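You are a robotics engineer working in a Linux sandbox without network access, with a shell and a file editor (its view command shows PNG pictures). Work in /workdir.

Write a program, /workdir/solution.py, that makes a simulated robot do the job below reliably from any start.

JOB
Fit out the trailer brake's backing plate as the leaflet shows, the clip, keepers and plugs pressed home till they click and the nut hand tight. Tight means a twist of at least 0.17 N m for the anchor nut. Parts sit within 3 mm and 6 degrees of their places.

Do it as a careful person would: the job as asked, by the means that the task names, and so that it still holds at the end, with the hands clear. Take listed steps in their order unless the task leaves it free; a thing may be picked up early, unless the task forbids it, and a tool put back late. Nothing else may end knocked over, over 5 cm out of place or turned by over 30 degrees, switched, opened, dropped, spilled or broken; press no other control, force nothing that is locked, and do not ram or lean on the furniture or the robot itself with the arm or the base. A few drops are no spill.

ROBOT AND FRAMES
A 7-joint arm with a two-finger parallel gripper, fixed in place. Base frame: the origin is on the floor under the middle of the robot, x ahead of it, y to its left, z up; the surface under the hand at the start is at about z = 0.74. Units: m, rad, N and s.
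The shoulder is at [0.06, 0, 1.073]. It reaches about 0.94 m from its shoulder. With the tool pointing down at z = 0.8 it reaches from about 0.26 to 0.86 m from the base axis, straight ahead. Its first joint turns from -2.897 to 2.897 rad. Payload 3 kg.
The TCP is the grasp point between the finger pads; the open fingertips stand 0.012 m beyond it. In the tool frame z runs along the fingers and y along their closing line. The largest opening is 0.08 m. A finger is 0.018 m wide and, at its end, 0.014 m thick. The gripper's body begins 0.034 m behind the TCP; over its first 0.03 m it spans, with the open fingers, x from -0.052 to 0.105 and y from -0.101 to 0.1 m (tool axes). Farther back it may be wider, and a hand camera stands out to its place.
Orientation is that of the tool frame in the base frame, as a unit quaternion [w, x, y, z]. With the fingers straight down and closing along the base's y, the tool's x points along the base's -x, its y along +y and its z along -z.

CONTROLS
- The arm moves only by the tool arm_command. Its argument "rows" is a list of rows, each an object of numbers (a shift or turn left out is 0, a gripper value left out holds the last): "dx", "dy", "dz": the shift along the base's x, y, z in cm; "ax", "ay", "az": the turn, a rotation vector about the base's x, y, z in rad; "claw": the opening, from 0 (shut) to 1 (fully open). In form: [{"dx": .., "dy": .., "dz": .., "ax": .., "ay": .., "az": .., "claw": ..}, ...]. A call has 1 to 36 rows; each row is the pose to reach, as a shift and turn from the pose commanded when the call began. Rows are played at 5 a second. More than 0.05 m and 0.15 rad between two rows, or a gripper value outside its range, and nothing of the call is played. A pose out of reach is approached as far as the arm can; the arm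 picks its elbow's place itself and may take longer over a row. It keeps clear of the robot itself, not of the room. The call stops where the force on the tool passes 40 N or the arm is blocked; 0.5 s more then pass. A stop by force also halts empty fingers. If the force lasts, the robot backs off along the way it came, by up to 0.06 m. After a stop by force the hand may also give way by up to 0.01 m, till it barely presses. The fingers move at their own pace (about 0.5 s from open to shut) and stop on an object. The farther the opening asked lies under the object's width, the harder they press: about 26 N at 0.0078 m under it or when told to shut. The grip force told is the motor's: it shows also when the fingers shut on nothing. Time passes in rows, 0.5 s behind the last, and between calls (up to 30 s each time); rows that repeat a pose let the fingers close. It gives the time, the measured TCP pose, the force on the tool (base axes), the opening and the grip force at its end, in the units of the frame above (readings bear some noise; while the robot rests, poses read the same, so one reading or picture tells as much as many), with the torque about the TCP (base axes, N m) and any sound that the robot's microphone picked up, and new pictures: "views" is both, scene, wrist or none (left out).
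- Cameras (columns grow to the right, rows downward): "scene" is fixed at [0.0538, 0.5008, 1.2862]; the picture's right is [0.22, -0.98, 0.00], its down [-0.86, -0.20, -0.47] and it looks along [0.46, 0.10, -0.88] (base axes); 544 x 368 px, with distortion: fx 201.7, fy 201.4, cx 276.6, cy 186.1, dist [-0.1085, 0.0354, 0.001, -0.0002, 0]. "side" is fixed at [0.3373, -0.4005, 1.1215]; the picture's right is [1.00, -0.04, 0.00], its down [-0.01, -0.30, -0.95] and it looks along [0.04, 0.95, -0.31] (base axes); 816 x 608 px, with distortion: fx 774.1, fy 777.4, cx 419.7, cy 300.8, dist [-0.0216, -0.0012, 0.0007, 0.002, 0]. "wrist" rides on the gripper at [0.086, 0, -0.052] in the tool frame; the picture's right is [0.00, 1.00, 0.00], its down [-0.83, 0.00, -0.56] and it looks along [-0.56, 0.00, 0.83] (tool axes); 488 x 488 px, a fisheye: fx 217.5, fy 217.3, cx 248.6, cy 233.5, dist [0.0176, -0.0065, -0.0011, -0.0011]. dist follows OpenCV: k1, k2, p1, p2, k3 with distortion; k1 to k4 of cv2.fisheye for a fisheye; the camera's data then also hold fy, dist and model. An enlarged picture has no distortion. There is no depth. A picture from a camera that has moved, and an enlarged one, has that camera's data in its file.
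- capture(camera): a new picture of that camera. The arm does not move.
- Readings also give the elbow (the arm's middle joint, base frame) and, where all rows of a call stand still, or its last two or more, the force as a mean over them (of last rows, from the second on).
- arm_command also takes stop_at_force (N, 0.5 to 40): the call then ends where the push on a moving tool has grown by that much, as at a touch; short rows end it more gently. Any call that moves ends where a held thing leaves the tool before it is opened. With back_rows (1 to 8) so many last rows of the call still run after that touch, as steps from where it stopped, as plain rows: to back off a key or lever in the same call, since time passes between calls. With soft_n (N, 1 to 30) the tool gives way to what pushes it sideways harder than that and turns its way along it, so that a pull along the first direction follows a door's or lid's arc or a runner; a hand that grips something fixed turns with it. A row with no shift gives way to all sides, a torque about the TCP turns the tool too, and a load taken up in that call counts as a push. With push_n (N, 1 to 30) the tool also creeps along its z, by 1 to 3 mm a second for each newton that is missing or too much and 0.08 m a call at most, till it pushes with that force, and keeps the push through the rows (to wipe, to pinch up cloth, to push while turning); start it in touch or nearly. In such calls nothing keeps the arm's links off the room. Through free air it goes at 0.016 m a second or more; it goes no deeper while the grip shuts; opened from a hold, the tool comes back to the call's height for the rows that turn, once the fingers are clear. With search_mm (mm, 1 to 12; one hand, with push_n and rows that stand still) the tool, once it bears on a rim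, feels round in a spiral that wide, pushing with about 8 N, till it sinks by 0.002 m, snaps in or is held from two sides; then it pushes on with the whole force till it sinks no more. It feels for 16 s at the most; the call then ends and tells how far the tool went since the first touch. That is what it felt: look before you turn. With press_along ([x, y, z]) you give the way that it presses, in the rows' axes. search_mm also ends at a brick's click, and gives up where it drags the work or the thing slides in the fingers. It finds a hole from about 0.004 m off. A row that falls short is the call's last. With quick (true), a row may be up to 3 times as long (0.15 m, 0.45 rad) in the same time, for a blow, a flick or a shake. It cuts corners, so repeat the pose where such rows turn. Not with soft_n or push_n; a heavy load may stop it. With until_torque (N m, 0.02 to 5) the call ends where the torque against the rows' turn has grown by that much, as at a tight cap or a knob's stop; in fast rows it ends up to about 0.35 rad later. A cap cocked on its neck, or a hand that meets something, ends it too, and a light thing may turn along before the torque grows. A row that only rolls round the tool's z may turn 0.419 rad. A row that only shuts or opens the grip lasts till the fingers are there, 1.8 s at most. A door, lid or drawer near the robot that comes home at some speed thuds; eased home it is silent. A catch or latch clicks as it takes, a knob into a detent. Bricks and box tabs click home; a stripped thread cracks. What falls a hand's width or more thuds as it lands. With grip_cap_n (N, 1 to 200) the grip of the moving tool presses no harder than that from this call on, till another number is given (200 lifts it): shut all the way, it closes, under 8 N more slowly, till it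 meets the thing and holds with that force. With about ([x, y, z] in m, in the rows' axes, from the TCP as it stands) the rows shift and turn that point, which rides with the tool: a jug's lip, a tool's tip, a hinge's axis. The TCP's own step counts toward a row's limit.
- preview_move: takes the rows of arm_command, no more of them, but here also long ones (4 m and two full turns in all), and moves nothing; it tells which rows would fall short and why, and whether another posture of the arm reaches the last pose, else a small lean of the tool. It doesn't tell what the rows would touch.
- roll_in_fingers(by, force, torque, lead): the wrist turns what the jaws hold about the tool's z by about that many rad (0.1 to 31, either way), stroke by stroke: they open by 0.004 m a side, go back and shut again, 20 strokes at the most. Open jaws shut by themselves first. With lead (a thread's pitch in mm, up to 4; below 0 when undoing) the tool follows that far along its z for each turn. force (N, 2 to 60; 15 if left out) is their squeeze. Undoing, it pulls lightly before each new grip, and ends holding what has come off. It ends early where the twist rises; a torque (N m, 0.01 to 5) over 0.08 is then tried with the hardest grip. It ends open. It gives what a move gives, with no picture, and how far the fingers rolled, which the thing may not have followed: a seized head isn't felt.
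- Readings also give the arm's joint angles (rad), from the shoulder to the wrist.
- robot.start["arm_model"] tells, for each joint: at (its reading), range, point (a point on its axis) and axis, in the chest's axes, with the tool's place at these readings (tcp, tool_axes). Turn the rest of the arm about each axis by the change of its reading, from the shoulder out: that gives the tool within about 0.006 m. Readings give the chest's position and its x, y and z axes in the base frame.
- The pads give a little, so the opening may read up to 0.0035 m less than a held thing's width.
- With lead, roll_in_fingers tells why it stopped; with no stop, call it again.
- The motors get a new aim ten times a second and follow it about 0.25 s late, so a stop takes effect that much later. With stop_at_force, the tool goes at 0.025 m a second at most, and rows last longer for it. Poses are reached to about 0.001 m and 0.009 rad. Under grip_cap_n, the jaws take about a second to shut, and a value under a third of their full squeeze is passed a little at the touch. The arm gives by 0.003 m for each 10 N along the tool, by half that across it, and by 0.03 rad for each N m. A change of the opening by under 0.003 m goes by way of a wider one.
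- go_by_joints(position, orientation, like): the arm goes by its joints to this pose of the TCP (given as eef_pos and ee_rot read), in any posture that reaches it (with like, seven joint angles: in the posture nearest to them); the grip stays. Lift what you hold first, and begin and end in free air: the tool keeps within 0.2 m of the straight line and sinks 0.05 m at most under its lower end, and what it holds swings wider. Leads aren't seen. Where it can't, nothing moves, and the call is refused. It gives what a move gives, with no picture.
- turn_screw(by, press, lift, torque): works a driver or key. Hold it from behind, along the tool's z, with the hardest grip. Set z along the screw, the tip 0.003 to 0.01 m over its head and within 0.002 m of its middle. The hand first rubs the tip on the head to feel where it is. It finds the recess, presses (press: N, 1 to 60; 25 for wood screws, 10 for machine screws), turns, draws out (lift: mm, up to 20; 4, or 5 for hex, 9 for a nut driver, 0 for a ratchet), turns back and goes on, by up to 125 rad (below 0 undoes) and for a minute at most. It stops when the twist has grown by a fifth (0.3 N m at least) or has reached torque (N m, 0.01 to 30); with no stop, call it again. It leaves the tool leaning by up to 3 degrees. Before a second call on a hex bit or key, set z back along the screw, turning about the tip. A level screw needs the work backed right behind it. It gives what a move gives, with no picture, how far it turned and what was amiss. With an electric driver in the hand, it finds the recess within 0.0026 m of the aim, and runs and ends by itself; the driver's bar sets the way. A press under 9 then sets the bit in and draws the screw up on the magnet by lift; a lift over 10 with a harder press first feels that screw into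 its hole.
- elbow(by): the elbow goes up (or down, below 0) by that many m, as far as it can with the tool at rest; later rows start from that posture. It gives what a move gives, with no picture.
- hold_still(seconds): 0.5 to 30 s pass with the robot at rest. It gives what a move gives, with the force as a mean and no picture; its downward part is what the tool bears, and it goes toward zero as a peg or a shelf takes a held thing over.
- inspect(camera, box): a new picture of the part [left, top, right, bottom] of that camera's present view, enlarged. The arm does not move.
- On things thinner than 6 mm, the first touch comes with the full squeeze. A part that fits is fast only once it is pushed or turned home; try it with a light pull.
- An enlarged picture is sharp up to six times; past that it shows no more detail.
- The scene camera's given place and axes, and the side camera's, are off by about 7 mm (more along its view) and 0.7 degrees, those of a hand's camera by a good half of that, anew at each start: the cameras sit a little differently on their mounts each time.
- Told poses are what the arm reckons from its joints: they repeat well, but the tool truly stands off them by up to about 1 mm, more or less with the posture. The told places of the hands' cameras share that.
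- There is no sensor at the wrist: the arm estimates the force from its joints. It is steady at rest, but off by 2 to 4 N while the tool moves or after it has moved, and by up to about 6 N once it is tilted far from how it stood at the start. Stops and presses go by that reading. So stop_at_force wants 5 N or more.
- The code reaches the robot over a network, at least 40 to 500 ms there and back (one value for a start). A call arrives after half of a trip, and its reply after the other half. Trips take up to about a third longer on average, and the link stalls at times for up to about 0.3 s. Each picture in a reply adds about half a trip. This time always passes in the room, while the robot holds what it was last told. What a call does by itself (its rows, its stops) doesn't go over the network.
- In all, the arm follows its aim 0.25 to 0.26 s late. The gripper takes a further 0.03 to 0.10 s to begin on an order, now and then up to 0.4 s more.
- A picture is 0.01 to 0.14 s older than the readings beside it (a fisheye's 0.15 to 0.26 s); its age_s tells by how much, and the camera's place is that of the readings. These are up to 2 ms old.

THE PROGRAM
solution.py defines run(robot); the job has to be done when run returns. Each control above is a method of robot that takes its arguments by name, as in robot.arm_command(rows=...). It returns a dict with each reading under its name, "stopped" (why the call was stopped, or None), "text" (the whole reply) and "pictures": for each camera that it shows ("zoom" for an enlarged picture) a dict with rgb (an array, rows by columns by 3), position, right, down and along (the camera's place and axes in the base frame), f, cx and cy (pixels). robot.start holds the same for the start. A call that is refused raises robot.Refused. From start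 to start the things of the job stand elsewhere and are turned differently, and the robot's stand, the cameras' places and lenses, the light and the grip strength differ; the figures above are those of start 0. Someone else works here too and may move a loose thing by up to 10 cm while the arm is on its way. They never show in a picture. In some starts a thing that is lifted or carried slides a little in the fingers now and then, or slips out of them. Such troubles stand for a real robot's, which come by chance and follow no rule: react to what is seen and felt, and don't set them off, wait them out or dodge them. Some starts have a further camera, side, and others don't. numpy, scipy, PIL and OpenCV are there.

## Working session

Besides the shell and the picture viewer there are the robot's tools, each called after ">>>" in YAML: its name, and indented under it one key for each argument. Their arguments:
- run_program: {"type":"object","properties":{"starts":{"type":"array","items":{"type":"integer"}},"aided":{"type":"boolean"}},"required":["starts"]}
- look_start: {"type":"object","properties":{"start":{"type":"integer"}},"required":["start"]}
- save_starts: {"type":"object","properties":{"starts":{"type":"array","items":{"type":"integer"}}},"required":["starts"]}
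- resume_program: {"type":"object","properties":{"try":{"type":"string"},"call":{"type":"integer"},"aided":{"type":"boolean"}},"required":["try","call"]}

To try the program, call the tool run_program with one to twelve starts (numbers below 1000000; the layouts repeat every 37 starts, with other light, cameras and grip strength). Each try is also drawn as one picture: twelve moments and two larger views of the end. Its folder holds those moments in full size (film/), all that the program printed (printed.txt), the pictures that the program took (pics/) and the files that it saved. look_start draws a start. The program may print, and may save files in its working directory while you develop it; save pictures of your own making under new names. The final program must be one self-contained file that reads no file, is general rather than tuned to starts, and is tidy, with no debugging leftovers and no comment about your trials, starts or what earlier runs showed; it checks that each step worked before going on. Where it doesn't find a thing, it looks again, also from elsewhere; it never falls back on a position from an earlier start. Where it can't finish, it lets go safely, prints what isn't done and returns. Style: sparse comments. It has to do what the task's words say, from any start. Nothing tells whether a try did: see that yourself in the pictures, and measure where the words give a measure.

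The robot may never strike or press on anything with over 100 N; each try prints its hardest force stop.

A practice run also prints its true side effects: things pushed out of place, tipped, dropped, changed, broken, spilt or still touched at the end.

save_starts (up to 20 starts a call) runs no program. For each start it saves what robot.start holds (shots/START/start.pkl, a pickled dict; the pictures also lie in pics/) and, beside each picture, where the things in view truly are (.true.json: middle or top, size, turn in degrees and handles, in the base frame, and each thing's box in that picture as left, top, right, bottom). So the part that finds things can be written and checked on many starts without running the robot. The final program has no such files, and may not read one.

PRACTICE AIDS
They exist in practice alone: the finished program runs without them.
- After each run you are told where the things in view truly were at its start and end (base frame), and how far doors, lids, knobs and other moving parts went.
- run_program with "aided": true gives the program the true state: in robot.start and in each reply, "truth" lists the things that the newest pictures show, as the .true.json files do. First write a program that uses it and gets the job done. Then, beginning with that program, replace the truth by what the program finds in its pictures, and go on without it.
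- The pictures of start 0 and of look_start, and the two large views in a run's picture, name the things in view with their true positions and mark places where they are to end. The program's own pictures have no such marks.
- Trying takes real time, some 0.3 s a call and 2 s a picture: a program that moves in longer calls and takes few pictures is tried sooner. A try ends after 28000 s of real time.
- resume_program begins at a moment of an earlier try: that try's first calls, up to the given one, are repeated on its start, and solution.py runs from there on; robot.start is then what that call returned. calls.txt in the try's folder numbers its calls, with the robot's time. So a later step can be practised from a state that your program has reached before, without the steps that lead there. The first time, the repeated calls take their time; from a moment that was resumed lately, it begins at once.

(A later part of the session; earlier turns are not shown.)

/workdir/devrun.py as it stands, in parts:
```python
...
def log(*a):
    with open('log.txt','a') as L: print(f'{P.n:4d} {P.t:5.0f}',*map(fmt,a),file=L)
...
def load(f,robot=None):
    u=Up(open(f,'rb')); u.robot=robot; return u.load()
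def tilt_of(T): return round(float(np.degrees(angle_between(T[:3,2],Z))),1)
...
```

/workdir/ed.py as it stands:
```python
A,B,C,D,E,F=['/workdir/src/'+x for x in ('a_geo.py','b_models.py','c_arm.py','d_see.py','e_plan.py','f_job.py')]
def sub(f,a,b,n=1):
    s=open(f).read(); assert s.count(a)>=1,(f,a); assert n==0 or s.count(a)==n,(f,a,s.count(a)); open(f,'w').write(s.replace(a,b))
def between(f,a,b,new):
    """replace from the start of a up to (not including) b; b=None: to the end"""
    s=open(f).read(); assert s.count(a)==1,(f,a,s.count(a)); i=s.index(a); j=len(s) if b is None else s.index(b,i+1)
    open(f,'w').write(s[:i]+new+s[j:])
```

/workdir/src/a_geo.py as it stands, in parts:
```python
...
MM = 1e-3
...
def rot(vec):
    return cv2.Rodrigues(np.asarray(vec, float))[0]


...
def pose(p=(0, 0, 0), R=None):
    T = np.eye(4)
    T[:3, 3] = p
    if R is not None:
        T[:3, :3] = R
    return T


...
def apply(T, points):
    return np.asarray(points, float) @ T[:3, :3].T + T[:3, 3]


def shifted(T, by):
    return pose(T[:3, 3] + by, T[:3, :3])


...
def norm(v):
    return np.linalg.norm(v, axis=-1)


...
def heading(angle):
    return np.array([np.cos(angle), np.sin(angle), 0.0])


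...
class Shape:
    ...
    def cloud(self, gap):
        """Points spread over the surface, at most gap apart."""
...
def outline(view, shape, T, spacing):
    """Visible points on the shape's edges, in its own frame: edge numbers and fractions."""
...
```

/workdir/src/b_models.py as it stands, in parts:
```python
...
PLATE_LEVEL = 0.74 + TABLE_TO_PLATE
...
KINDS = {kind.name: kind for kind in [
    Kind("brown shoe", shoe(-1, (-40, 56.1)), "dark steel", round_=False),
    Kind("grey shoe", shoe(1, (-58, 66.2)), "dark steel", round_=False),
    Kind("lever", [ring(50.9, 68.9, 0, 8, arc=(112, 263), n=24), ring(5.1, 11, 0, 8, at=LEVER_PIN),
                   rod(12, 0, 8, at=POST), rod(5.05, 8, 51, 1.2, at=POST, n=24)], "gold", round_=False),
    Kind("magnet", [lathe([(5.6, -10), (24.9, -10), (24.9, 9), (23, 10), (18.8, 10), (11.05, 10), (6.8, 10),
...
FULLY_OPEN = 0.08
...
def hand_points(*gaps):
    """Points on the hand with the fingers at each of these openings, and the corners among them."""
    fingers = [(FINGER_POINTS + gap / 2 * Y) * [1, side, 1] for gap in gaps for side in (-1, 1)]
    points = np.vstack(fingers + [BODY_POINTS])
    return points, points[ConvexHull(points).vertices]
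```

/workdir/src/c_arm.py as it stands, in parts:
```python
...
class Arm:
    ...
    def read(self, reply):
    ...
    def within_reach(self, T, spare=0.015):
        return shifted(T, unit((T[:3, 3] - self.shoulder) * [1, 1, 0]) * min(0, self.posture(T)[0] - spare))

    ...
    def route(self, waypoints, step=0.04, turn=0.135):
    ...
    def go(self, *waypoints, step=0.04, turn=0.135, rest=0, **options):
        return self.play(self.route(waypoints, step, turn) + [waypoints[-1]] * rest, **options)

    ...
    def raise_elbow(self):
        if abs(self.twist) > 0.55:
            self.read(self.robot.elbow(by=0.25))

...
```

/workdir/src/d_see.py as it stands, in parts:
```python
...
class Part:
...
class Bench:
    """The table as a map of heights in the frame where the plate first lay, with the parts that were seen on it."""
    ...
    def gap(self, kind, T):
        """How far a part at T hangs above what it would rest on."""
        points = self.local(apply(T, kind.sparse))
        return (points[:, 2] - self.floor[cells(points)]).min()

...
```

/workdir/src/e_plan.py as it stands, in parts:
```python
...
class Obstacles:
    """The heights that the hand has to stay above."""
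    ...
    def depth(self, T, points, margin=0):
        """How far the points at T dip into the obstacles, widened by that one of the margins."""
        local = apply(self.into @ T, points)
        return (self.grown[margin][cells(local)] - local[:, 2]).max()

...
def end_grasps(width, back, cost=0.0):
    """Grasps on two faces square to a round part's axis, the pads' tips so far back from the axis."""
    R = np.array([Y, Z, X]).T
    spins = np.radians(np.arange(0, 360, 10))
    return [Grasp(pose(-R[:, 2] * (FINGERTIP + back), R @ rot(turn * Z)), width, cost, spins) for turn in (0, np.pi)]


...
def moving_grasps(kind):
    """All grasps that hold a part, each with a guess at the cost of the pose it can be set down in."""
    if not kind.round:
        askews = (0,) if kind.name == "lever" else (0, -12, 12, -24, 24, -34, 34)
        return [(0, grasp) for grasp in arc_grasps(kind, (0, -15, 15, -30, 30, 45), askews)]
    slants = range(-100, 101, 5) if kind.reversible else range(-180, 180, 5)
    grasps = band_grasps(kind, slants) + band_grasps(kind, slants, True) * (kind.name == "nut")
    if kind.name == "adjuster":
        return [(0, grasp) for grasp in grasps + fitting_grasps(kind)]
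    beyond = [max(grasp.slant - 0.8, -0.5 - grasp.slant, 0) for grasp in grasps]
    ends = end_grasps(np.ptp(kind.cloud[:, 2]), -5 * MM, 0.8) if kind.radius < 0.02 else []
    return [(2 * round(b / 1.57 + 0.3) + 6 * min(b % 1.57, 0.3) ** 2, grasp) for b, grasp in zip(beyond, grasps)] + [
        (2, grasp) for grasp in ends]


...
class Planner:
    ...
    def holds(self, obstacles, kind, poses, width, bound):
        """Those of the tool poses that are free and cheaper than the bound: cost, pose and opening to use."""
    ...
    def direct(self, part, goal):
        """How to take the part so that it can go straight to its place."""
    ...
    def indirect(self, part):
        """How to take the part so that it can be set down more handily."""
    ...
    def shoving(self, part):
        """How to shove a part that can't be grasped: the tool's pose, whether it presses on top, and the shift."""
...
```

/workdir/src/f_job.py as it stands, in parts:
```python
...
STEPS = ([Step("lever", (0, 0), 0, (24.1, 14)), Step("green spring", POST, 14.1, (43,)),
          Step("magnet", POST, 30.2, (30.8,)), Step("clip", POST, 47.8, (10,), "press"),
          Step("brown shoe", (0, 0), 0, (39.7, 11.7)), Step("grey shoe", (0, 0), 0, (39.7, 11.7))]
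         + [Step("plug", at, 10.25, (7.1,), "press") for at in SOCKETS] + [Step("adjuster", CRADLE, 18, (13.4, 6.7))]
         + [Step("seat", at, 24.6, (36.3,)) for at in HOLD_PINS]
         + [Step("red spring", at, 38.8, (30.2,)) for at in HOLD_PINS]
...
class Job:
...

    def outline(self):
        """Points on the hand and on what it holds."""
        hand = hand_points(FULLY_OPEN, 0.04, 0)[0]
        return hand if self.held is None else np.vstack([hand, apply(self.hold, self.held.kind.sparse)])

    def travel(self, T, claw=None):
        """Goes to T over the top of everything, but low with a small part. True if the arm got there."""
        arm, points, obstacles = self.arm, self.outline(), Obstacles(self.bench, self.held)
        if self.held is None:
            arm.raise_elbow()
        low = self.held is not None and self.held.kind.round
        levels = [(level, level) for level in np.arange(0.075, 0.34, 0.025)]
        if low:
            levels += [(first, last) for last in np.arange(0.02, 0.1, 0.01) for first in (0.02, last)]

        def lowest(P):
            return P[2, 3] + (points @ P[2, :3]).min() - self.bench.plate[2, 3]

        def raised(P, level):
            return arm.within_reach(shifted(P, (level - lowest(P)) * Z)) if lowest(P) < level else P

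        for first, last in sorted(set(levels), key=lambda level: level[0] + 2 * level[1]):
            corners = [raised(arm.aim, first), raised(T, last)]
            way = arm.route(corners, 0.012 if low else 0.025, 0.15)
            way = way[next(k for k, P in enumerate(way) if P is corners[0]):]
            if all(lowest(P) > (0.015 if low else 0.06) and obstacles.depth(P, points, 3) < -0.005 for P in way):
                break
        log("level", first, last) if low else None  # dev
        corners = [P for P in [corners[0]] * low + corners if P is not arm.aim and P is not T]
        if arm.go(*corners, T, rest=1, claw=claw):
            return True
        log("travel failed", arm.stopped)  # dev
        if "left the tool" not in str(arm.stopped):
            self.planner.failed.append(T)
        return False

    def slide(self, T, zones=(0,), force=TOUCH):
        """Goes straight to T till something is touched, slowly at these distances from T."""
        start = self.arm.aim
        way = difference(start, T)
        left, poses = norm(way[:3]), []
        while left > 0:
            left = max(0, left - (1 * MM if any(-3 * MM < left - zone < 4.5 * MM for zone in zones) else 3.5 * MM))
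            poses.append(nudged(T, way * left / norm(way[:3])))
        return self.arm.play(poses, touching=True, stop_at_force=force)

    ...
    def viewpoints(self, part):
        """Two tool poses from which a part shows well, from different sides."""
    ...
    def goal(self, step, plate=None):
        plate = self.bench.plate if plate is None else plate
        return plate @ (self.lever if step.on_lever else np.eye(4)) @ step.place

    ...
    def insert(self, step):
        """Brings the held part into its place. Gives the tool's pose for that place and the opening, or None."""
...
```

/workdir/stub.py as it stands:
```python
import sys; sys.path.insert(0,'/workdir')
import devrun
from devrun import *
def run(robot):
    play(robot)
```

View /workdir/tmp/s.png

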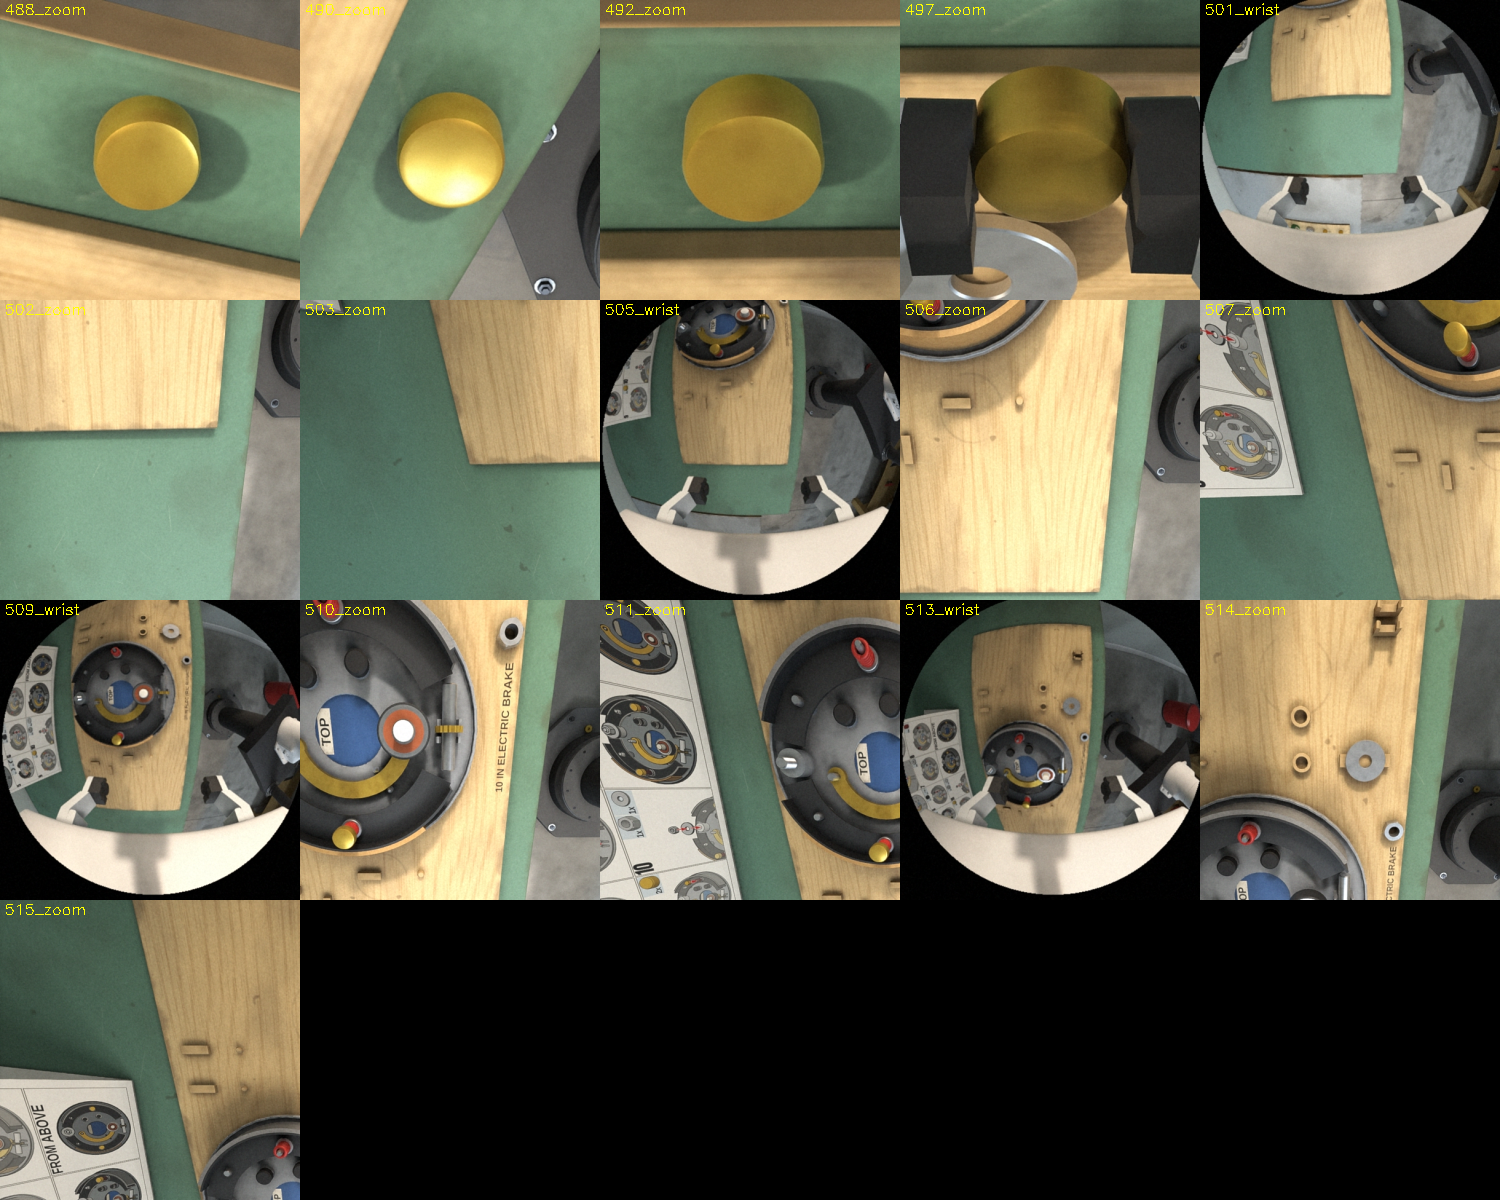

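```bash
cd /workdir && cp solution.py tmp/solution_020.py; cat > solution.py <<'E'
import sys; sys.path.insert(0,'/workdir')
import devrun
def run(robot):
    print(robot.start['text'])
E
```

```text
(no output)
```

>>> resume_program:
  try: "020_start49"
  call: 451

```text
start 49: the program ran to its end; ended at 794 s after 0 calls; force stops 0; side effects: none; picture: runs/021_start49/film.png
truly, at the start (base frame, m): curved magnet lever middle [0.471, 0.544, 0.782], turned -45.0 degrees; short green spring middle [0.335, 0.345, 0.751], turned 96.0 degrees; round brake magnet middle [0.227, 0.453, 0.757], turned 161.0 degrees; brown lined brake shoe middle [0.271, 0.601, 0.767], turned 53.0 degrees; grey lined brake shoe middle [0.896, 0.164, 0.769], turned 115.0 degrees; star wheel adjuster middle [0.657, 0.073, 0.763], turned 39.0 degrees; spring seat middle [0.766, 0.337, 0.76], turned -45.0 degrees; red hold down spring middle [0.667, -0.016, 0.751], turned -36.0 degrees; spring seat middle [0.799, 0.304, 0.76], turned -45.0 degrees; red hold down spring middle [0.743, 0.032, 0.76], turned 177.0 degrees; wide anchor washer middle [0.601, 0.17, 0.759], turned -45.0 degrees; white magnet clip middle [0.338, 0.689, 0.756], turned 82.0 degrees; gold spring keeper middle [0.537, 0.127, 0.746], turned -129.0 degrees; rubber blanking plug middle [0.58, 0.079, 0.751], turned -52.0 degrees; gold spring keeper middle [0.473, 0.23, 0.754], turned -120.0 degrees; rubber blanking plug middle [0.808, 0.032, 0.749], turned 134.0 degrees
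truly, at the end (base frame, m): curved magnet lever middle [0.548, 0.397, 0.786], turned -45.0 degrees; short green spring middle [0.526, 0.337, 0.775], turned 44.0 degrees; round brake magnet middle [0.526, 0.336, 0.791], turned 115.0 degrees; brown lined brake shoe middle [0.521, 0.432, 0.781], turned -45.0 degrees; grey lined brake shoe middle [0.623, 0.331, 0.781], turned -45.0 degrees; star wheel adjuster middle [0.497, 0.303, 0.779], turned -45.0 degrees; spring seat middle [0.499, 0.449, 0.786], turned 140.0 degrees; red hold down spring middle [0.499, 0.448, 0.8], turned 79.0 degrees; spring seat middle [0.64, 0.309, 0.786], turned -54.0 degrees; red hold down spring middle [0.639, 0.309, 0.8], turned 133.0 degrees; wide anchor washer middle [0.601, 0.17, 0.759], turned -45.0 degrees; white magnet clip middle [0.526, 0.336, 0.809], turned 58.0 degrees; gold spring keeper middle [0.149, -0.105, 0.058], turned -37.0 degrees; rubber blanking plug middle [0.63, 0.368, 0.771], turned -7.0 degrees; gold spring keeper middle [0.499, 0.448, 0.817], turned -65.0 degrees; rubber blanking plug middle [0.6, 0.325, 0.772], turned 119.0 degrees
time: 793.8
eef_pos: [0.5963, 0.2369, 0.8325]
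ee_rot: [-0.002, -0.591, 0.807, 0.002]
force: [-2.4, -0.4, -2.5]
wrist_torque: [0.13, -0.18, 0.02]
opening: 0.0
grip_force: 26.7
joint angles: [0.426, 0.476, -0.01, 2.084, 0.014, 0.585, -0.859]
elbow: [0.2591, 0.09, 1.3161]
joints allow a turn about the tool's z of: [3.491, -3.491]
chest position: [0.0004, 0.0008, 1.0729]
chest axes: [[1.0, 0.0003, -0.0003], [-0.0003, 1.0, -0.0006], [0.0003, 0.0006, 1.0]]
heard: thud, thud
stopped in row 8: the held thing left the tool; the commanded pose is now the measured one
```

```bash
cd /workdir && cp stub.py solution.py; python3 - <<'E'
import glob,re
for f in sorted(glob.glob('/workdir/runs/01[3-9]*/log.txt')):
    L=open(f).read().splitlines()
    for i,l in enumerate(L):
        if ' lost ' in l:
            forced=any('DROP' in x for x in L[max(0,i-3):i])
            drop=[x for x in L[max(0,i-3):i] if 'DROP' in x]
            name=' '.join(l.split('lost')[1].split('[')[0].split())
            nxt=[x for x in L[i+1:i+40] if ('TRUTH '+name in x)][:1]
            st=[x for x in L[i+1:i+40] if ' stock ' in x][:1]
            s=re.findall(name+r' (\[[^\]]*\] \d+)',st[0]) if st else ''
            print(f.split('/')[-2],'F' if forced else 'N',name,(drop[0] if drop else l).split(name)[1],'->',nxt[0].split(name)[1] if nxt else s)
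E
```

```text
013_start1 F lever  [-137.2 9.8 89.1] ->  [-141.1 30.0 27.5] 22 -48.00 seen
013_start13 N grey shoe  [-53.4 -20.3 109.6] -> []
013_start4 F plug  [60.1 -11.5 95.2] ->  [60.0 -14.7 14.0] 28 141.00 seen
013_start4 F adjuster  [58.2 -113.0 109.0] ->  [137.0 -134.3 1.0] 132 58.00 seen
013_start4 F seat  [64.9 67.1 87.8] ->  [75.0 66.6 24.0] 0 -103.00 MISSED
013_start4 F red spring  [-50.2 -117.6 88.3] ->  [143.9 -207.9 -11.0] 0 131.00 seen
013_start4 F keeper  [126.5 7.5 89.2] ->  [165.4 14.1 -8.0] 180 -97.00 seen
013_start4 F washer  [92.2 -20.8 87.1] ->  [88.3 -30.3 23.0] 0 -13.00 seen
013_start8 F lever  [-105.2 -1.1 89.1] ->  [-102.0 19.5 31.1] 5 -47.00 seen
013_start8 F clip  [-97.2 -79.9 89.6] ->  [-121.6 -85.2 -3.9] 0 -30.00 seen
013_start8 F brown shoe  [-141.8 25.1 110.4] ->  [-105.5 7.5 23.1] 16 -45.00 seen
013_start8 F grey shoe  [143.7 -6.7 112.1] ->  [114.4 12.7 21.1] 13 -36.00 seen
013_start8 F seat  [84.8 75.7 88.5] ->  [129.2 113.8 -7.9] 0 -46.00 seen
013_start8 F red spring  [-75.0 -4.8 87.9] ->  [-148.8 -346.1 -750.9] 90 46.00 MISSED
013_start8 F keeper  [72.1 -82.7 93.2] ->  [84.8 -82.1 46.1] 0 49.00 seen
013_start8 F washer  [35.5 54.7 87.1] ->  [38.7 48.6 17.1] 42 3.00 seen
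014_start10 N keeper  [-355.6 -73.5 95.0] -> ['[-361.3 -71.8] 180', '[317.2 -115.4] 0']
014_start11 N plug  [-311.6 -94.3 117.9] -> ['[122.1 164.7] 0', '[-294.4 -20.4] 90']
014_start12 N adjuster  [154.2 -131.8 109.5] -> ['[198.5 -150.4] 90']
014_start2 N adjuster  [474.2 4.3 69.0] -> ['[492.5 2.2] 92']
014_start2 N adjuster  [479.3 4.1 69.5] -> ['[489.4 18.1] 90']
014_start5 N green spring  [-287.5 -30.2 89.8] -> ['[-386.2 -21.0] 0']
014_start5 N keeper  [-33.7 -166.0 64.3] -> ['[76.5 -179.2] 0', '[-32.0 -167.3] 0']
014_start5 N nut  [-118.1 101.0 88.3] -> []
014_start9 N red spring  [-96.7 0.7 88.6] -> ['[151.4 164.0] 0', '[15.9 -20.1] 90']
016_start15 F green spring  [-52.8 -69.2 88.0] ->  [-76.8 -67.2 6.8] 0 -134.00 seen
016_start15 F clip  [37.3 -104.6 89.6] ->  [78.9 -166.1 -2.2] 90 173.00 seen
016_start15 F plug  [106.3 -43.8 95.9] ->  [143.1 -63.5 -0.1] 90 -160.00 seen
016_start15 F seat  [-15.2 34.3 88.1] ->  [22.1 48.8 3.9] 0 -42.00 seen
016_start15 F red spring  [-3.8 12.5 87.8] ->  [101.1 174.8 -9.1] 0 116.00 seen
016_start15 F keeper  [-40.8 -8.4 87.6] ->  [207.9 161.5 -10.1] 26 72.00 seen
016_start15 F washer  [106.1 -39.7 87.2] ->  [141.7 -71.9 -9.1] 180 67.00 seen
016_start16 F lever  [-104.9 -1.1 89.5] ->  [-95.3 14.3 37.0] 9 -46.00 seen
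016_start16 N lever  [-59.1 6.2 29.8] ->  [-45.1 6.6 25.0] 0 -43.00 seen
016_start16 F magnet  [-54.5 -76.7 89.2] ->  [-83.3 -85.4 13.0] 9 -166.00 seen
016_start16 F plug  [72.4 12.4 96.1] ->  [66.6 20.7 11.0] 90 131.00 seen
016_start16 F adjuster  [95.5 -89.2 109.1] ->  [123.2 -117.8 2.1] 144 -118.00 seen
016_start16 F seat  [121.0 21.7 88.1] ->  [-105.9 -0.5 25.0] 0 4.00 MISSED
016_start16 F keeper  [136.3 44.3 89.1] ->  [151.5 60.3 -5.9] 0 -161.00 seen
016_start16 F washer  [121.0 -58.0 87.3] ->  [128.9 -69.8 -0.9] 26 -22.00 seen
016_start17 F green spring  [-50.0 -90.2 88.8] ->  [-62.6 -96.7 6.6] 0 0.00 seen
016_start17 F clip  [-52.9 -82.2 88.4] ->  [-71.1 -88.3 7.6] 0 80.00 seen
016_start17 F plug  [131.6 -45.3 95.9] ->  [161.5 -59.0 5.6] 0 -68.00 seen
016_start17 F seat  [84.5 76.2 88.1] ->  [116.0 93.7 -8.4] 180 -146.00 seen
016_start17 N seat  [215.0 109.5 68.9] ->  [116.0 93.7 -8.4] 180 -146.00 seen
016_start17 F keeper  [-30.4 -77.1 88.6] ->  [-26.6 -76.2 10.6] 144 48.00 seen
016_start17 F washer  [63.9 16.9 87.1] ->  [24.2 -18.1 2.6] 180 43.00 seen
016_start18 F lever  [-104.7 -2.6 89.1] ->  [-111.2 21.7 31.2] 6 -45.00 seen
016_start18 F magnet  [-97.3 -78.9 89.6] ->  [-131.0 -84.4 7.2] 25 115.00 seen
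016_start18 F plug  [99.6 -83.3 95.2] ->  [216.1 -103.5 -2.8] 0 -47.00 seen
016_start18 N plug  [-355.0 -0.6 31.3] ->  [297.5 -64.6 -0.8] 90 -110.00 seen
016_start18 N plug  [-204.4 10.2 95.3] ->  [297.5 -64.6 -0.8] 90 -110.00 seen
016_start18 F adjuster  [54.4 -111.4 109.2] ->  [158.2 -154.3 -746.8] 63 29.00 MISSED
016_start18 F seat  [120.5 20.6 88.3] ->  [152.5 36.6 -8.8] 180 -165.00 seen
016_start18 F red spring  [119.3 7.3 87.3] ->  [146.1 11.8 -2.8] 90 -126.00 seen
016_start18 F keeper  [-69.8 42.3 89.2] ->  [-82.3 56.3 27.2] 0 -75.00 seen
016_start18 F washer  [92.3 -21.1 87.2] ->  [86.7 -32.0 24.2] 0 -13.00 seen
016_start2 N grey shoe  [343.3 44.8 86.2] -> ['[323.3 31.6] 1']
016_start2 N red spring  [98.0 0.6 87.9] -> ['[149.3 -24.1] 77']
016_start2 N red spring  [-117.1 -25.0 87.2] -> ['[-218.9 -53.9] 90']
016_start20 F lever  [-104.9 -0.5 88.5] ->  [-103.3 21.1 30.5] 5 -46.00 seen
016_start20 F magnet  [-67.8 -93.8 88.7] ->  [-68.7 -89.9 13.5] 8 156.00 seen
016_start20 F plug  [-101.0 -33.2 96.6] ->  [54.5 173.0 -11.4] 0 93.00 seen
016_start20 F adjuster  [86.1 -75.4 108.6] ->  [309.2 -491.1 -746.6] 141 80.00 MISSED
016_start20 F seat  [120.5 20.6 88.1] ->  [198.0 40.7 -8.5] 180 -159.00 seen
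016_start20 F washer  [117.7 -59.3 87.0] ->  [130.0 -72.4 0.5] 29 -31.00 seen
016_start21 F green spring  [-75.5 -114.9 88.9] ->  [-94.3 -130.5 -6.0] 0 138.00 seen
016_start21 N green spring  [0.1 -61.0 78.5] ->  [-54.0 -159.5 -1.0] 90 101.00 seen
016_start21 F clip  [-35.0 -102.2 89.0] ->  [-42.0 -93.7 7.0] 180 97.00 seen
016_start21 F plug  [52.3 86.4 95.6] ->  [36.5 66.8 11.0] 90 66.00 seen
016_start21 F seat  [-15.4 34.5 87.4] ->  [13.9 45.6 3.0] 0 -25.00 seen
016_start21 F red spring  [2.9 -90.8 88.5] ->  [164.5 -205.4 -12.1] 90 135.00 seen
016_start21 F keeper  [-11.6 -48.5 89.1] ->  [378.7 103.6 -7.0] 0 -149.00 seen
016_start21 F washer  [91.5 -20.7 87.1] ->  [86.0 -33.6 24.0] 0 -14.00 seen
016_start22 F lever  [-104.6 -1.4 88.4] ->  [-103.2 18.9 30.9] 5 -46.00 seen
016_start22 F magnet  [-66.1 -91.0 90.5] ->  [-67.8 -87.1 13.8] 8 -77.00 seen
016_start22 F plug  [-33.5 -2.5 95.5] ->  [-60.7 -16.4 17.9] 0 -83.00 seen
016_start22 F adjuster  [86.4 -104.5 108.9] ->  [-42.3 -331.4 -746.3] 16 55.00 MISSED
016_start22 F seat  [120.8 21.6 88.0] ->  [148.5 33.2 -8.1] 0 22.00 seen
016_start22 F red spring  [110.8 78.0 87.1] ->  [113.9 91.8 -0.1] 0 -145.00 seen
016_start22 F keeper  [45.7 115.7 89.8] ->  [43.1 158.3 -9.1] 34 167.00 seen
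016_start22 F washer  [49.4 35.9 87.1] ->  [61.6 7.0 13.9] 147 -107.00 seen
017_start17 N brown shoe  [-374.1 18.4 85.3] -> ['[-381.0 53.4] 2']
017_start18 N green spring  [1.8 -60.2 74.2] -> ['[-87.1 -40.8] 0']
017_start18 N keeper  [386.5 -92.8 38.3] -> ['[384.7 -93.7] 0', '[394.3 89.2] 0']
017_start24 N red spring  [320.4 -3.1 36.8] -> ['[311.7 -23.8] 90']
017_start24 N keeper  [261.2 -125.4 37.3] -> ['[86.6 165.3] 0', '[265.2 -122.2] 0']
018_start25 N lever  [-57.9 -16.0 67.0] -> ['[-85.0 13.2] 7']
018_start25 N clip  [0.7 -57.5 74.5] -> ['[-22.4 -101.9] 0']
018_start25 N brown shoe  [-254.0 29.5 115.1] -> ['[-303.6 70.0] 0']
018_start25 N nut  [329.6 -10.9 37.1] -> []
018_start32 N nut  [197.5 -16.4 67.9] -> ['[342.0 -102.9] 0']
018_start36 N keeper  [214.9 -71.4 55.3] -> ['[362.0 -106.7] 0', '[408.5 60.7] 39']
019_start38 N brown shoe  [-438.3 -5.6 80.8] -> ['[-392.9 -6.6] 0']
019_start41 N nut  [395.9 -60.9 37.8] -> ['[416.2 -63.5] 90']
019_start46 N keeper  [245.0 183.6 29.6] -> ['[242.0 181.3] 0']
019_start46 N keeper  [241.2 182.0 29.4] -> ['[243.9 182.2] 0']
019_start46 N washer  [65.3 15.5 82.7] -> ['[147.1 -73.5] 13']
```

```bash
cd /workdir && export OMP_NUM_THREADS=1; cat > t32.py <<'E'
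# how far out can each kind be looked at / taken?
from devrun import *
import types
start=pickle.load(open('shots/13/start.pkl','rb')) if os.path.exists('shots/13/start.pkl') else pickle.load(open('shots/0/start.pkl','rb'))
class R: pass
r=R(); r.start=start
job=Job(r); arm=job.arm
plate=pose((0.605,0.344,PLATE_LEVEL),rot(-np.pi/4*Z))
job.bench=b=Bench(plate); job.planner=pl=Planner(arm,b)
print(arm.shoulder)
k=KINDS['grey shoe']; T=pose((1.026,0.223,0.767),rot(np.radians(153)*Z))@pose(-k.middle)
P_=apply(T,k.cloud); print('nearest',norm(P_-arm.shoulder).min(), norm((P_-arm.shoulder)[:,:2]).min())
def run(name,R0,ang,rs):
    k=KINDS[name]; st=[s for s in STEPS if s.kind is k][0]; out=''
    for rr in rs:
        c=arm.shoulder*[1,1,0]+rr*heading(ang)+0.8*Z
        T=pose(c,R0)@pose(-k.middle); T=shifted(T,-b.gap(k,T)*Z)
        p=Part(k,T); b.parts=[p]; t=time.time()
        nv=len(job.viewpoints(p)); d=pl.direct(p,job.goal(st)); i=d or pl.indirect(p); s=None if i else pl.shoving(p)
        out+=f' {rr:.2f}:v{nv}'+('D' if d else 'I' if i else 'S' if s else '-')
    print(name,tilt_of(pose(R=R0)),out,flush=True)
rs=np.arange(0.84,0.935,0.01)
for name in ('keeper','red spring','plug','nut'):
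    run(name,np.eye(3),0.0,rs); run(name,rot(np.pi/2*Y),0.0,rs); run(name,rot(np.pi/2*X),0.0,rs)
run('adjuster',rot(np.pi/2*Y),0.0,rs); run('adjuster',rot(np.pi/2*X),0.0,rs)
for yaw in (0,60,120,153,180,240,300): print(yaw,end=' '); run('grey shoe',rot(np.radians(yaw)*Z),0.23,np.arange(0.88,1.01,0.02))
E
timeout 560 python3 t32.py
```

```text
[0.0601 0.0001 1.073 ]
nearest 0.9678662243135857 0.9243664955887552
keeper 0.0  0.84:v2D 0.85:v2I 0.86:v2I 0.87:v2I 0.88:v2I 0.89:v2- 0.90:v2- 0.91:v2- 0.92:v2- 0.93:v2-
keeper 90.0  0.84:v2I 0.85:v2I 0.86:v2I 0.87:v2I 0.88:v2I 0.89:v2I 0.90:v2- 0.91:v2- 0.92:v2- 0.93:v2-
keeper 90.0  0.84:v2I 0.85:v2I 0.86:v2I 0.87:v2I 0.88:v2I 0.89:v2I 0.90:v2- 0.91:v2- 0.92:v2- 0.93:v2-
red spring 0.0  0.84:v2D 0.85:v2I 0.86:v2I 0.87:v2I 0.88:v2I 0.89:v2I 0.90:v2- 0.91:v2- 0.92:v2- 0.93:v2-
red spring 90.0  0.84:v2I 0.85:v2I 0.86:v2I 0.87:v2I 0.88:v2I 0.89:v2I 0.90:v2- 0.91:v2- 0.92:v2- 0.93:v2-
red spring 90.0  0.84:v2I 0.85:v2- 0.86:v2- 0.87:v2- 0.88:v2- 0.89:v2- 0.90:v2- 0.91:v2- 0.92:v2- 0.93:v2-
plug 0.0  0.84:v2D 0.85:v2I 0.86:v2I 0.87:v2I 0.88:v2I 0.89:v2I 0.90:v2- 0.91:v2- 0.92:v2- 0.93:v2-
plug 90.0  0.84:v2I 0.85:v2I 0.86:v2I 0.87:v2I 0.88:v2I 0.89:v2I 0.90:v2- 0.91:v2- 0.92:v2- 0.93:v2-
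plug 90.0  0.84:v2I 0.85:v2I 0.86:v2I 0.87:v2I 0.88:v2I 0.89:v2I 0.90:v2- 0.91:v2- 0.92:v2- 0.93:v2-
nut 0.0  0.84:v2I 0.85:v2I 0.86:v2I 0.87:v2I 0.88:v2I 0.89:v2I 0.90:v2- 0.91:v2- 0.92:v2- 0.93:v2-
nut 90.0  0.84:v2I 0.85:v2I 0.86:v2I 0.87:v2I 0.88:v2I 0.89:v2I 0.90:v2- 0.91:v2- 0.92:v2- 0.93:v2-
nut 90.0  0.84:v2I 0.85:v2I 0.86:v2I 0.87:v2I 0.88:v2I 0.89:v2I 0.90:v2- 0.91:v2- 0.92:v2- 0.93:v2-
adjuster 90.0  0.84:v2I 0.85:v2I 0.86:v2I 0.87:v2I 0.88:v2I 0.89:v2I 0.90:v2I 0.91:v2I 0.92:v2- 0.93:v2-
adjuster 90.0  0.84:v2D 0.85:v2D 0.86:v2D 0.87:v2D 0.88:v2D 0.89:v2D 0.90:v2D 0.91:v2- 0.92:v2- 0.93:v2-
0 grey shoe 0.0  0.88:v2- 0.90:v2- 0.92:v2- 0.94:v2- 0.96:v2- 0.98:v0- 1.00:v0-
60 grey shoe 0.0  0.88:v2I 0.90:v2I 0.92:v2I 0.94:v2I 0.96:v0I 0.98:v0- 1.00:v0-
120 grey shoe 0.0  0.88:v2I 0.90:v2I 0.92:v2I 0.94:v2I 0.96:v0I 0.98:v0- 1.00:v0-
153 grey shoe 0.0  0.88:v2D 0.90:v2I 0.92:v2I 0.94:v2I 0.96:v0- 0.98:v0- 1.00:v0-
180 grey shoe 0.0  0.88:v2I 0.90:v2I 0.92:v2I 0.94:v2- 0.96:v0- 0.98:v0- 1.00:v0-
240 grey shoe 0.0  0.88:v2I 0.90:v2I 0.92:v2I 0.94:v2I 0.96:v0- 0.98:v0- 1.00:v0-
300 grey shoe 0.0  0.88:v2I 0.90:v2I 0.92:v2I 0.94:v2I 0.96:v0I 0.98:v0- 1.00:v0-
```

```bash
cd /workdir && python3 - <<'E'
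import glob,re,collections
g=collections.defaultdict(collections.Counter)
for f in sorted(glob.glob('/workdir/runs/01[89]*/log.txt')):
    kind=None; L=open(f).read().splitlines()
    for i,l in enumerate(L):
        if '=====' in l: kind=' '.join(l.split()[4:-2])
        if ' level ' in l and 'set down' not in L[i-1]: g[kind][' '.join(l.split()[3:])]+=1
for k,v in g.items(): print(k,dict(v.most_common()))
E
sed -n '/===== 13/,/===== 14/p' runs/019_start37/log.txt | cut -c1-150; awk '$1>=365 && $1<=385' runs/019_start37/calls.log | cut -c1-170
```

```text
green spring {'0.02 0.02': 7, '0.04 0.04': 6, '0.07 0.07': 4, '0.02 0.08': 3, '0.05 0.05': 3, '0.03 0.03': 2, '0.06 0.06': 1}
magnet {'0.04 0.04': 16, '0.05 0.05': 4, '0.03 0.03': 2, '0.06 0.06': 1, '0.07 0.07': 1}
clip {'0.04 0.04': 6, '0.07 0.07': 5, '0.03 0.03': 5, '0.05 0.05': 4, '0.02 0.02': 2, '0.02 0.08': 2, '0.02 0.07': 1}
plug {'0.02 0.08': 16, '0.02 0.07': 14, '0.05 0.05': 7, '0.02 0.06': 4, '0.06 0.06': 4, '0.02 0.09': 3}
adjuster {'0.02 0.05': 20, '0.02 0.06': 2, '0.02 0.04': 1, '0.04 0.04': 1}
seat {'0.05 0.05': 31, '0.04 0.04': 11, '0.06 0.06': 6}
red spring {'0.06 0.06': 16, '0.04 0.04': 10, '0.05 0.05': 7, '0.07 0.07': 5, '0.02 0.02': 3, '0.03 0.03': 3, '0.02 0.08': 2}
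keeper {'0.04 0.04': 15, '0.05 0.05': 13, '0.06 0.06': 8, '0.07 0.07': 6, '0.03 0.03': 3, '0.02 0.08': 1, '0.02 0.02': 1}
washer {'0.07 0.07': 23, '0.02 0.09': 1}
nut {'0.07 0.07': 11, '0.04 0.04': 4, '0.02 0.09': 4, '0.06 0.06': 2, '0.05 0.05': 2, '0.02 0.08': 1}
 402   697 ===== 13 keeper cpu 73.65
 406   705 examine keeper [('keeper', (0.74))] moved [0.4 -0.0 0.2] tilt 0.00 gap 0.21
 408   707 pregrasp 0.72 shift [-0.1 -0.4 -0.2] astray 0.43 tool tilt 0.00 hold [0.0 0.0 8.6] open 29.90
 411   712 gripped [-0.2 0.7 0.1 3.6 5.1 0.2] 21.00 21.90 [-1.7 -0.8 -0.7]
 413   714 in hand 0.75 [0.1 -0.1 0.4 0.1 12.5 0.0] 21.00
 413   714 level 0.07 0.07
 415   720 in hand 0.70 [0.0 0.2 0.1 0.2 -2.6 -0.0] 21.00
 416   720 sight [0.2 0.4 -0.2 -0.3 -0.3 -0.4]
 419   724 aligned [0.4 0.0 0.6 -1.2 -2.7 0.8] early 0
 420   726 inserted [0.2 -0.1 0.7 -1.2 -2.7 0.8] None [-0.6 -2.1 4.0]
 422   730 ===== 14 keeper cpu 76.20
365 642.70 arm_command {'rows': 19} [300.0 232.4 797.9] [-0.3 -0.2 0.0] 0.0248 0.1 [0.65, 0.12, 0.09, 2.9, -0.11, 0.12, 0.07] ['cmd', '[15.4 -12.0 -37.2]', 'err', '[-0.1 
366 642.70 inspect {'camera': 'wrist'}
367 643.80 arm_command {'rows': 2} [301.3 232.2 781.5] [-1.0 -1.1 -0.5] 0.0248 0.1 [0.68, 0.2, 0.04, 2.89, -0.16, 0.06, 0.1] ['cmd', '[0.2 -0.1 -16.7]', 'err', '[1.1 -0.1
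368 646.80 arm_command {'rows': 12, 'stop_at_force': 7} [300.1 233.0 752.9] [-0.7 -0.4 -1.4] 0.0248 0.1 [0.75, 0.32, -0.03, 2.85, -0.18, -0.03, 0.12] ['cmd', '[-1.1 0.2 -
369 648.00 arm_command {'rows': 2} [300.1 232.9 752.9] [-0.7 -0.3 -1.3] 0.0167 23.0 [0.75, 0.32, -0.03, 2.85, -0.18, -0.03, 0.12] ['cmd', '[0.0 0.0 0.0]', 'err', '[0.0 -0
370 650.10 arm_command {'rows': 8} [299.4 232.9 788.8] [-0.8 -0.7 -0.4] 0.0167 23.4 [0.67, 0.16, 0.06, 2.9, -0.15, 0.09, 0.1] ['cmd', '[0.0 0.0 36.0]', 'err', '[-0.7 0.0 
371 650.10 inspect {'camera': 'wrist'}
372 655.00 arm_command {'rows': 18} [251.6 554.4 838.1] [-0.7 -0.9 0.0] 0.0167 22.9 [0.81, 0.51, 0.42, 2.07, -0.36, 0.62, -0.79] ['cmd', '[-47.8 321.3 49.6]', 'err', '[0.
373 655.00 inspect {'camera': 'wrist'}
374 655.00 capture {'camera': 'wrist'}
375 657.00 arm_command {'rows': 2} [251.6 554.2 835.0] [-0.5 -0.6 -1.2] 0.0167 22.9 [0.81, 0.52, 0.42, 2.07, -0.35, 0.63, -0.79] ['cmd', '[0.2 -0.1 -3.5]', 'err', '[-0.2 
376 658.00 arm_command {'rows': 2} [251.6 554.2 834.0] [-0.6 -0.9 -0.3] 0.0167 22.6 [0.81, 0.52, 0.42, 2.07, -0.36, 0.61, -0.79] ['cmd', '[0.2 0.2 -0.5]', 'err', '[-0.2 -
377 658.90 arm_command {'rows': 2} [252.6 553.6 835.1] [-1.3 -1.0 0.0] 0.0167 23.0 [0.81, 0.52, 0.42, 2.07, -0.36, 0.61, -0.79] ['cmd', '[0.2 0.2 0.5]', 'err', '[0.8 -0.8
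378 663.10 arm_command {'rows': 18, 'stop_at_force': 7} [251.4 555.6 801.6] [-0.5 -0.9 4.9] 0.0167 22.5 [0.84, 0.6, 0.38, 2.05, -0.4, 0.56, -0.76] ['cmd', '[-0.8 0.8 -34.
379 664.70 arm_command {'rows': 2} [251.5 555.5 801.6] [-0.2 0.5 0.2] 0.0246 0.1 [0.84, 0.6, 0.38, 2.05, -0.4, 0.56, -0.76] ['cmd', '[0.0 0.0 0.0]', 'err', '[0.1 -0.1 0.0
380 666.70 arm_command {'rows': 7} [251.7 554.8 845.0] [-1.2 -1.6 -2.3] 0.0246 0.0 [0.8, 0.5, 0.44, 2.07, -0.35, 0.65, -0.8] ['cmd', '[0.0 0.0 45.0]', 'err', '[0.2 -0.7 -
381 666.70 inspect {'camera': 'wrist'}
382 670.30 arm_command {'rows': 12} [436.2 333.5 863.9] [-0.8 -1.3 0.2] 0.0799 0.0 [0.46, 0.23, 0.25, 2.39, -0.12, 0.52, -0.59] ['cmd', '[184.6 -221.3 18.8]', 'err', '[-0
383 670.30 inspect {'camera': 'wrist'}
384 674.20 arm_command {'rows': 16} [441.0 337.6 863.6] [-0.1 -0.4 -0.4] 0.0799 0.1 [0.18, 0.28, 0.52, 2.36, -0.26, 0.55, -2.23] ['cmd', '[5.0 3.7 -0.3]', 'err', '[-0.2 0
385 674.20 inspect {'camera': 'wrist'}
```

```bash
cd /workdir && export OMP_NUM_THREADS=1; cp -r src tmp/src_020; cat > tmp/e.py <<'E'
from ed import *
between(F,"    def outline(self):","    def slide(self, T",'''    def outline(self):
        """Points on the hand and on what it holds."""
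        if self.held is None:
            return hand_points(FULLY_OPEN, 0.04, 0)[0]
        return np.vstack([hand_points(self.width + 8 * MM, self.width)[0], apply(self.hold, self.held.kind.sparse)])

    def lowest(self, T, points):
        """How high above the plate's face the lowest of the points is."""
        return T[2, 3] + (points @ T[2, :3]).min() - self.bench.plate[2, 3]

    def high_way(self, T, points, obstacles):
        """Waypoints that lead to T over the top of everything."""
        arm = self.arm
        for level in np.arange(0.075, 0.34, 0.025):
            corners = [arm.within_reach(shifted(P, (level - self.lowest(P, points)) * Z))
                       if self.lowest(P, points) < level else P for P in (arm.aim, T)]
            way = arm.route(corners, 0.025, 0.15)
            way = way[next(k for k, P in enumerate(way) if P is corners[0]):]
            if all(self.lowest(P, points) > 0.06 and obstacles.depth(P, points, 3) < -0.005 for P in way):
                break
        return [P for P in corners if P is not arm.aim and P is not T]

    def low_way(self, T, points, obstacles):
        """Waypoints that lead to T close over what lies between, as a small part that falls far rolls far."""
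        arm = self.arm
        at, turn = arm.between(arm.aim, T, arm.roll)
        marks = np.arange(3 * int(max(norm(T[:2, 3] - arm.aim[:2, 3]) / 0.027, turn / 0.13)) + 4)
        way = [at(t) for t in marks / marks[-1]]
        least = np.array([P[2, 3] + np.clip(obstacles.depth(P, points, 3) + 0.006, 0.018 - self.lowest(P, points), 0.3)
                          for P in way])
        least[[0, -1]] = np.maximum(least[[0, -1]], [arm.aim[2, 3], T[2, 3]])
        heights = (least - 0.009 * np.maximum(abs(marks[:, None] - marks) - 3, 0)).max(1)
        way = [arm.within_reach(shifted(P, (z - P[2, 3]) * Z), 0.004) for P, z in zip(way[::3], heights[::3])]
        log("level", np.array([self.lowest(P, points) for P in way]) / MM)  # dev
        return way[:1] + way + way[-1:]

    def travel(self, T, claw=None):
        """Goes to T without touching anything. True if the arm got there."""
        arm = self.arm
        if self.held is None:
            arm.raise_elbow()
        way = self.low_way if self.held and self.held.kind.round else self.high_way
        if arm.go(*way(T, self.outline(), Obstacles(self.bench, self.held)), T, rest=1, claw=claw):
            return True
        log("travel failed", arm.stopped)  # dev
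        if "left the tool" not in str(arm.stopped):
            self.planner.failed.append(T)
        return False

''')
sub(E,"""    ends = end_grasps(np.ptp(kind.cloud[:, 2]), -5 * MM, 0.8) if kind.radius < 0.02 else []
""","""    ends = [grasp for back, cost in ((-5, 0.8), (-1.5, 1.4), (1.5, 2.2)) if kind.radius < 0.02
            for grasp in end_grasps(np.ptp(kind.cloud[:, 2]), back * MM, cost)]
""")
E
PYTHONPATH=. python3 tmp/e.py; cat > t33.py <<'E'
exec(open('t32.py').read().split("rs=np.arange")[0])
rs=np.arange(0.84,0.91,0.01)
for name in ('red spring','clip','green spring'):
    for a in (0,20,45,70): run(name,rot(np.radians(a)*Z)@rot(np.pi/2*X),0.0,rs)
for yaw in (-20,0,13,35): print(yaw,end=' '); run('grey shoe',rot(np.radians(yaw)*Z),0.23,np.arange(0.80,0.91,0.02))
E
timeout 560 python3 t33.py
```

```text
[0.0601 0.0001 1.073 ]
nearest 0.9678662243135857 0.9243664955887552
red spring 90.0  0.84:v2I 0.85:v2I 0.86:v2I 0.87:v2I 0.88:v2I 0.89:v2I 0.90:v2- 0.91:v2-
red spring 90.0  0.84:v2I 0.85:v2I 0.86:v2I 0.87:v2I 0.88:v2- 0.89:v2- 0.90:v2- 0.91:v2-
red spring 90.0  0.84:v2I 0.85:v2I 0.86:v2I 0.87:v2I 0.88:v2- 0.89:v2- 0.90:v2- 0.91:v2-
red spring 90.0  0.84:v2I 0.85:v2I 0.86:v2I 0.87:v2I 0.88:v2I 0.89:v2I 0.90:v2- 0.91:v2-
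clip 90.0  0.84:v2I 0.85:v2I 0.86:v2I 0.87:v2I 0.88:v2I 0.89:v2I 0.90:v2- 0.91:v2-
clip 90.0  0.84:v2I 0.85:v2I 0.86:v2I 0.87:v2I 0.88:v2- 0.89:v2- 0.90:v2- 0.91:v2-
clip 90.0  0.84:v2I 0.85:v2I 0.86:v2I 0.87:v2I 0.88:v2- 0.89:v2- 0.90:v2- 0.91:v2-
clip 90.0  0.84:v2I 0.85:v2I 0.86:v2I 0.87:v2I 0.88:v2I 0.89:v2I 0.90:v2- 0.91:v2-
green spring 90.0  0.84:v2I 0.85:v2I 0.86:v2I 0.87:v2I 0.88:v2I 0.89:v2I 0.90:v2- 0.91:v2-
green spring 90.0  0.84:v2I 0.85:v2I 0.86:v2I 0.87:v2I 0.88:v2- 0.89:v2- 0.90:v2- 0.91:v2-
green spring 90.0  0.84:v2I 0.85:v2I 0.86:v2I 0.87:v2I 0.88:v2- 0.89:v2- 0.90:v2- 0.91:v2-
green spring 90.0  0.84:v2I 0.85:v2I 0.86:v2I 0.87:v2I 0.88:v2I 0.89:v2I 0.90:v2- 0.91:v2-
-20 grey shoe 0.0  0.80:v2I 0.82:v2I 0.84:v2I 0.86:v2I 0.88:v2I 0.90:v2I
0 grey shoe 0.0  0.80:v2I 0.82:v2I 0.84:v2I 0.86:v2I 0.88:v2- 0.90:v2-
13 grey shoe 0.0  0.80:v2I 0.82:v2I 0.84:v2I 0.86:v2I 0.88:v2I 0.90:v2-
35 grey shoe 0.0  0.80:v2I 0.82:v2I 0.84:v2I 0.86:v2I 0.88:v2I 0.90:v2I
```

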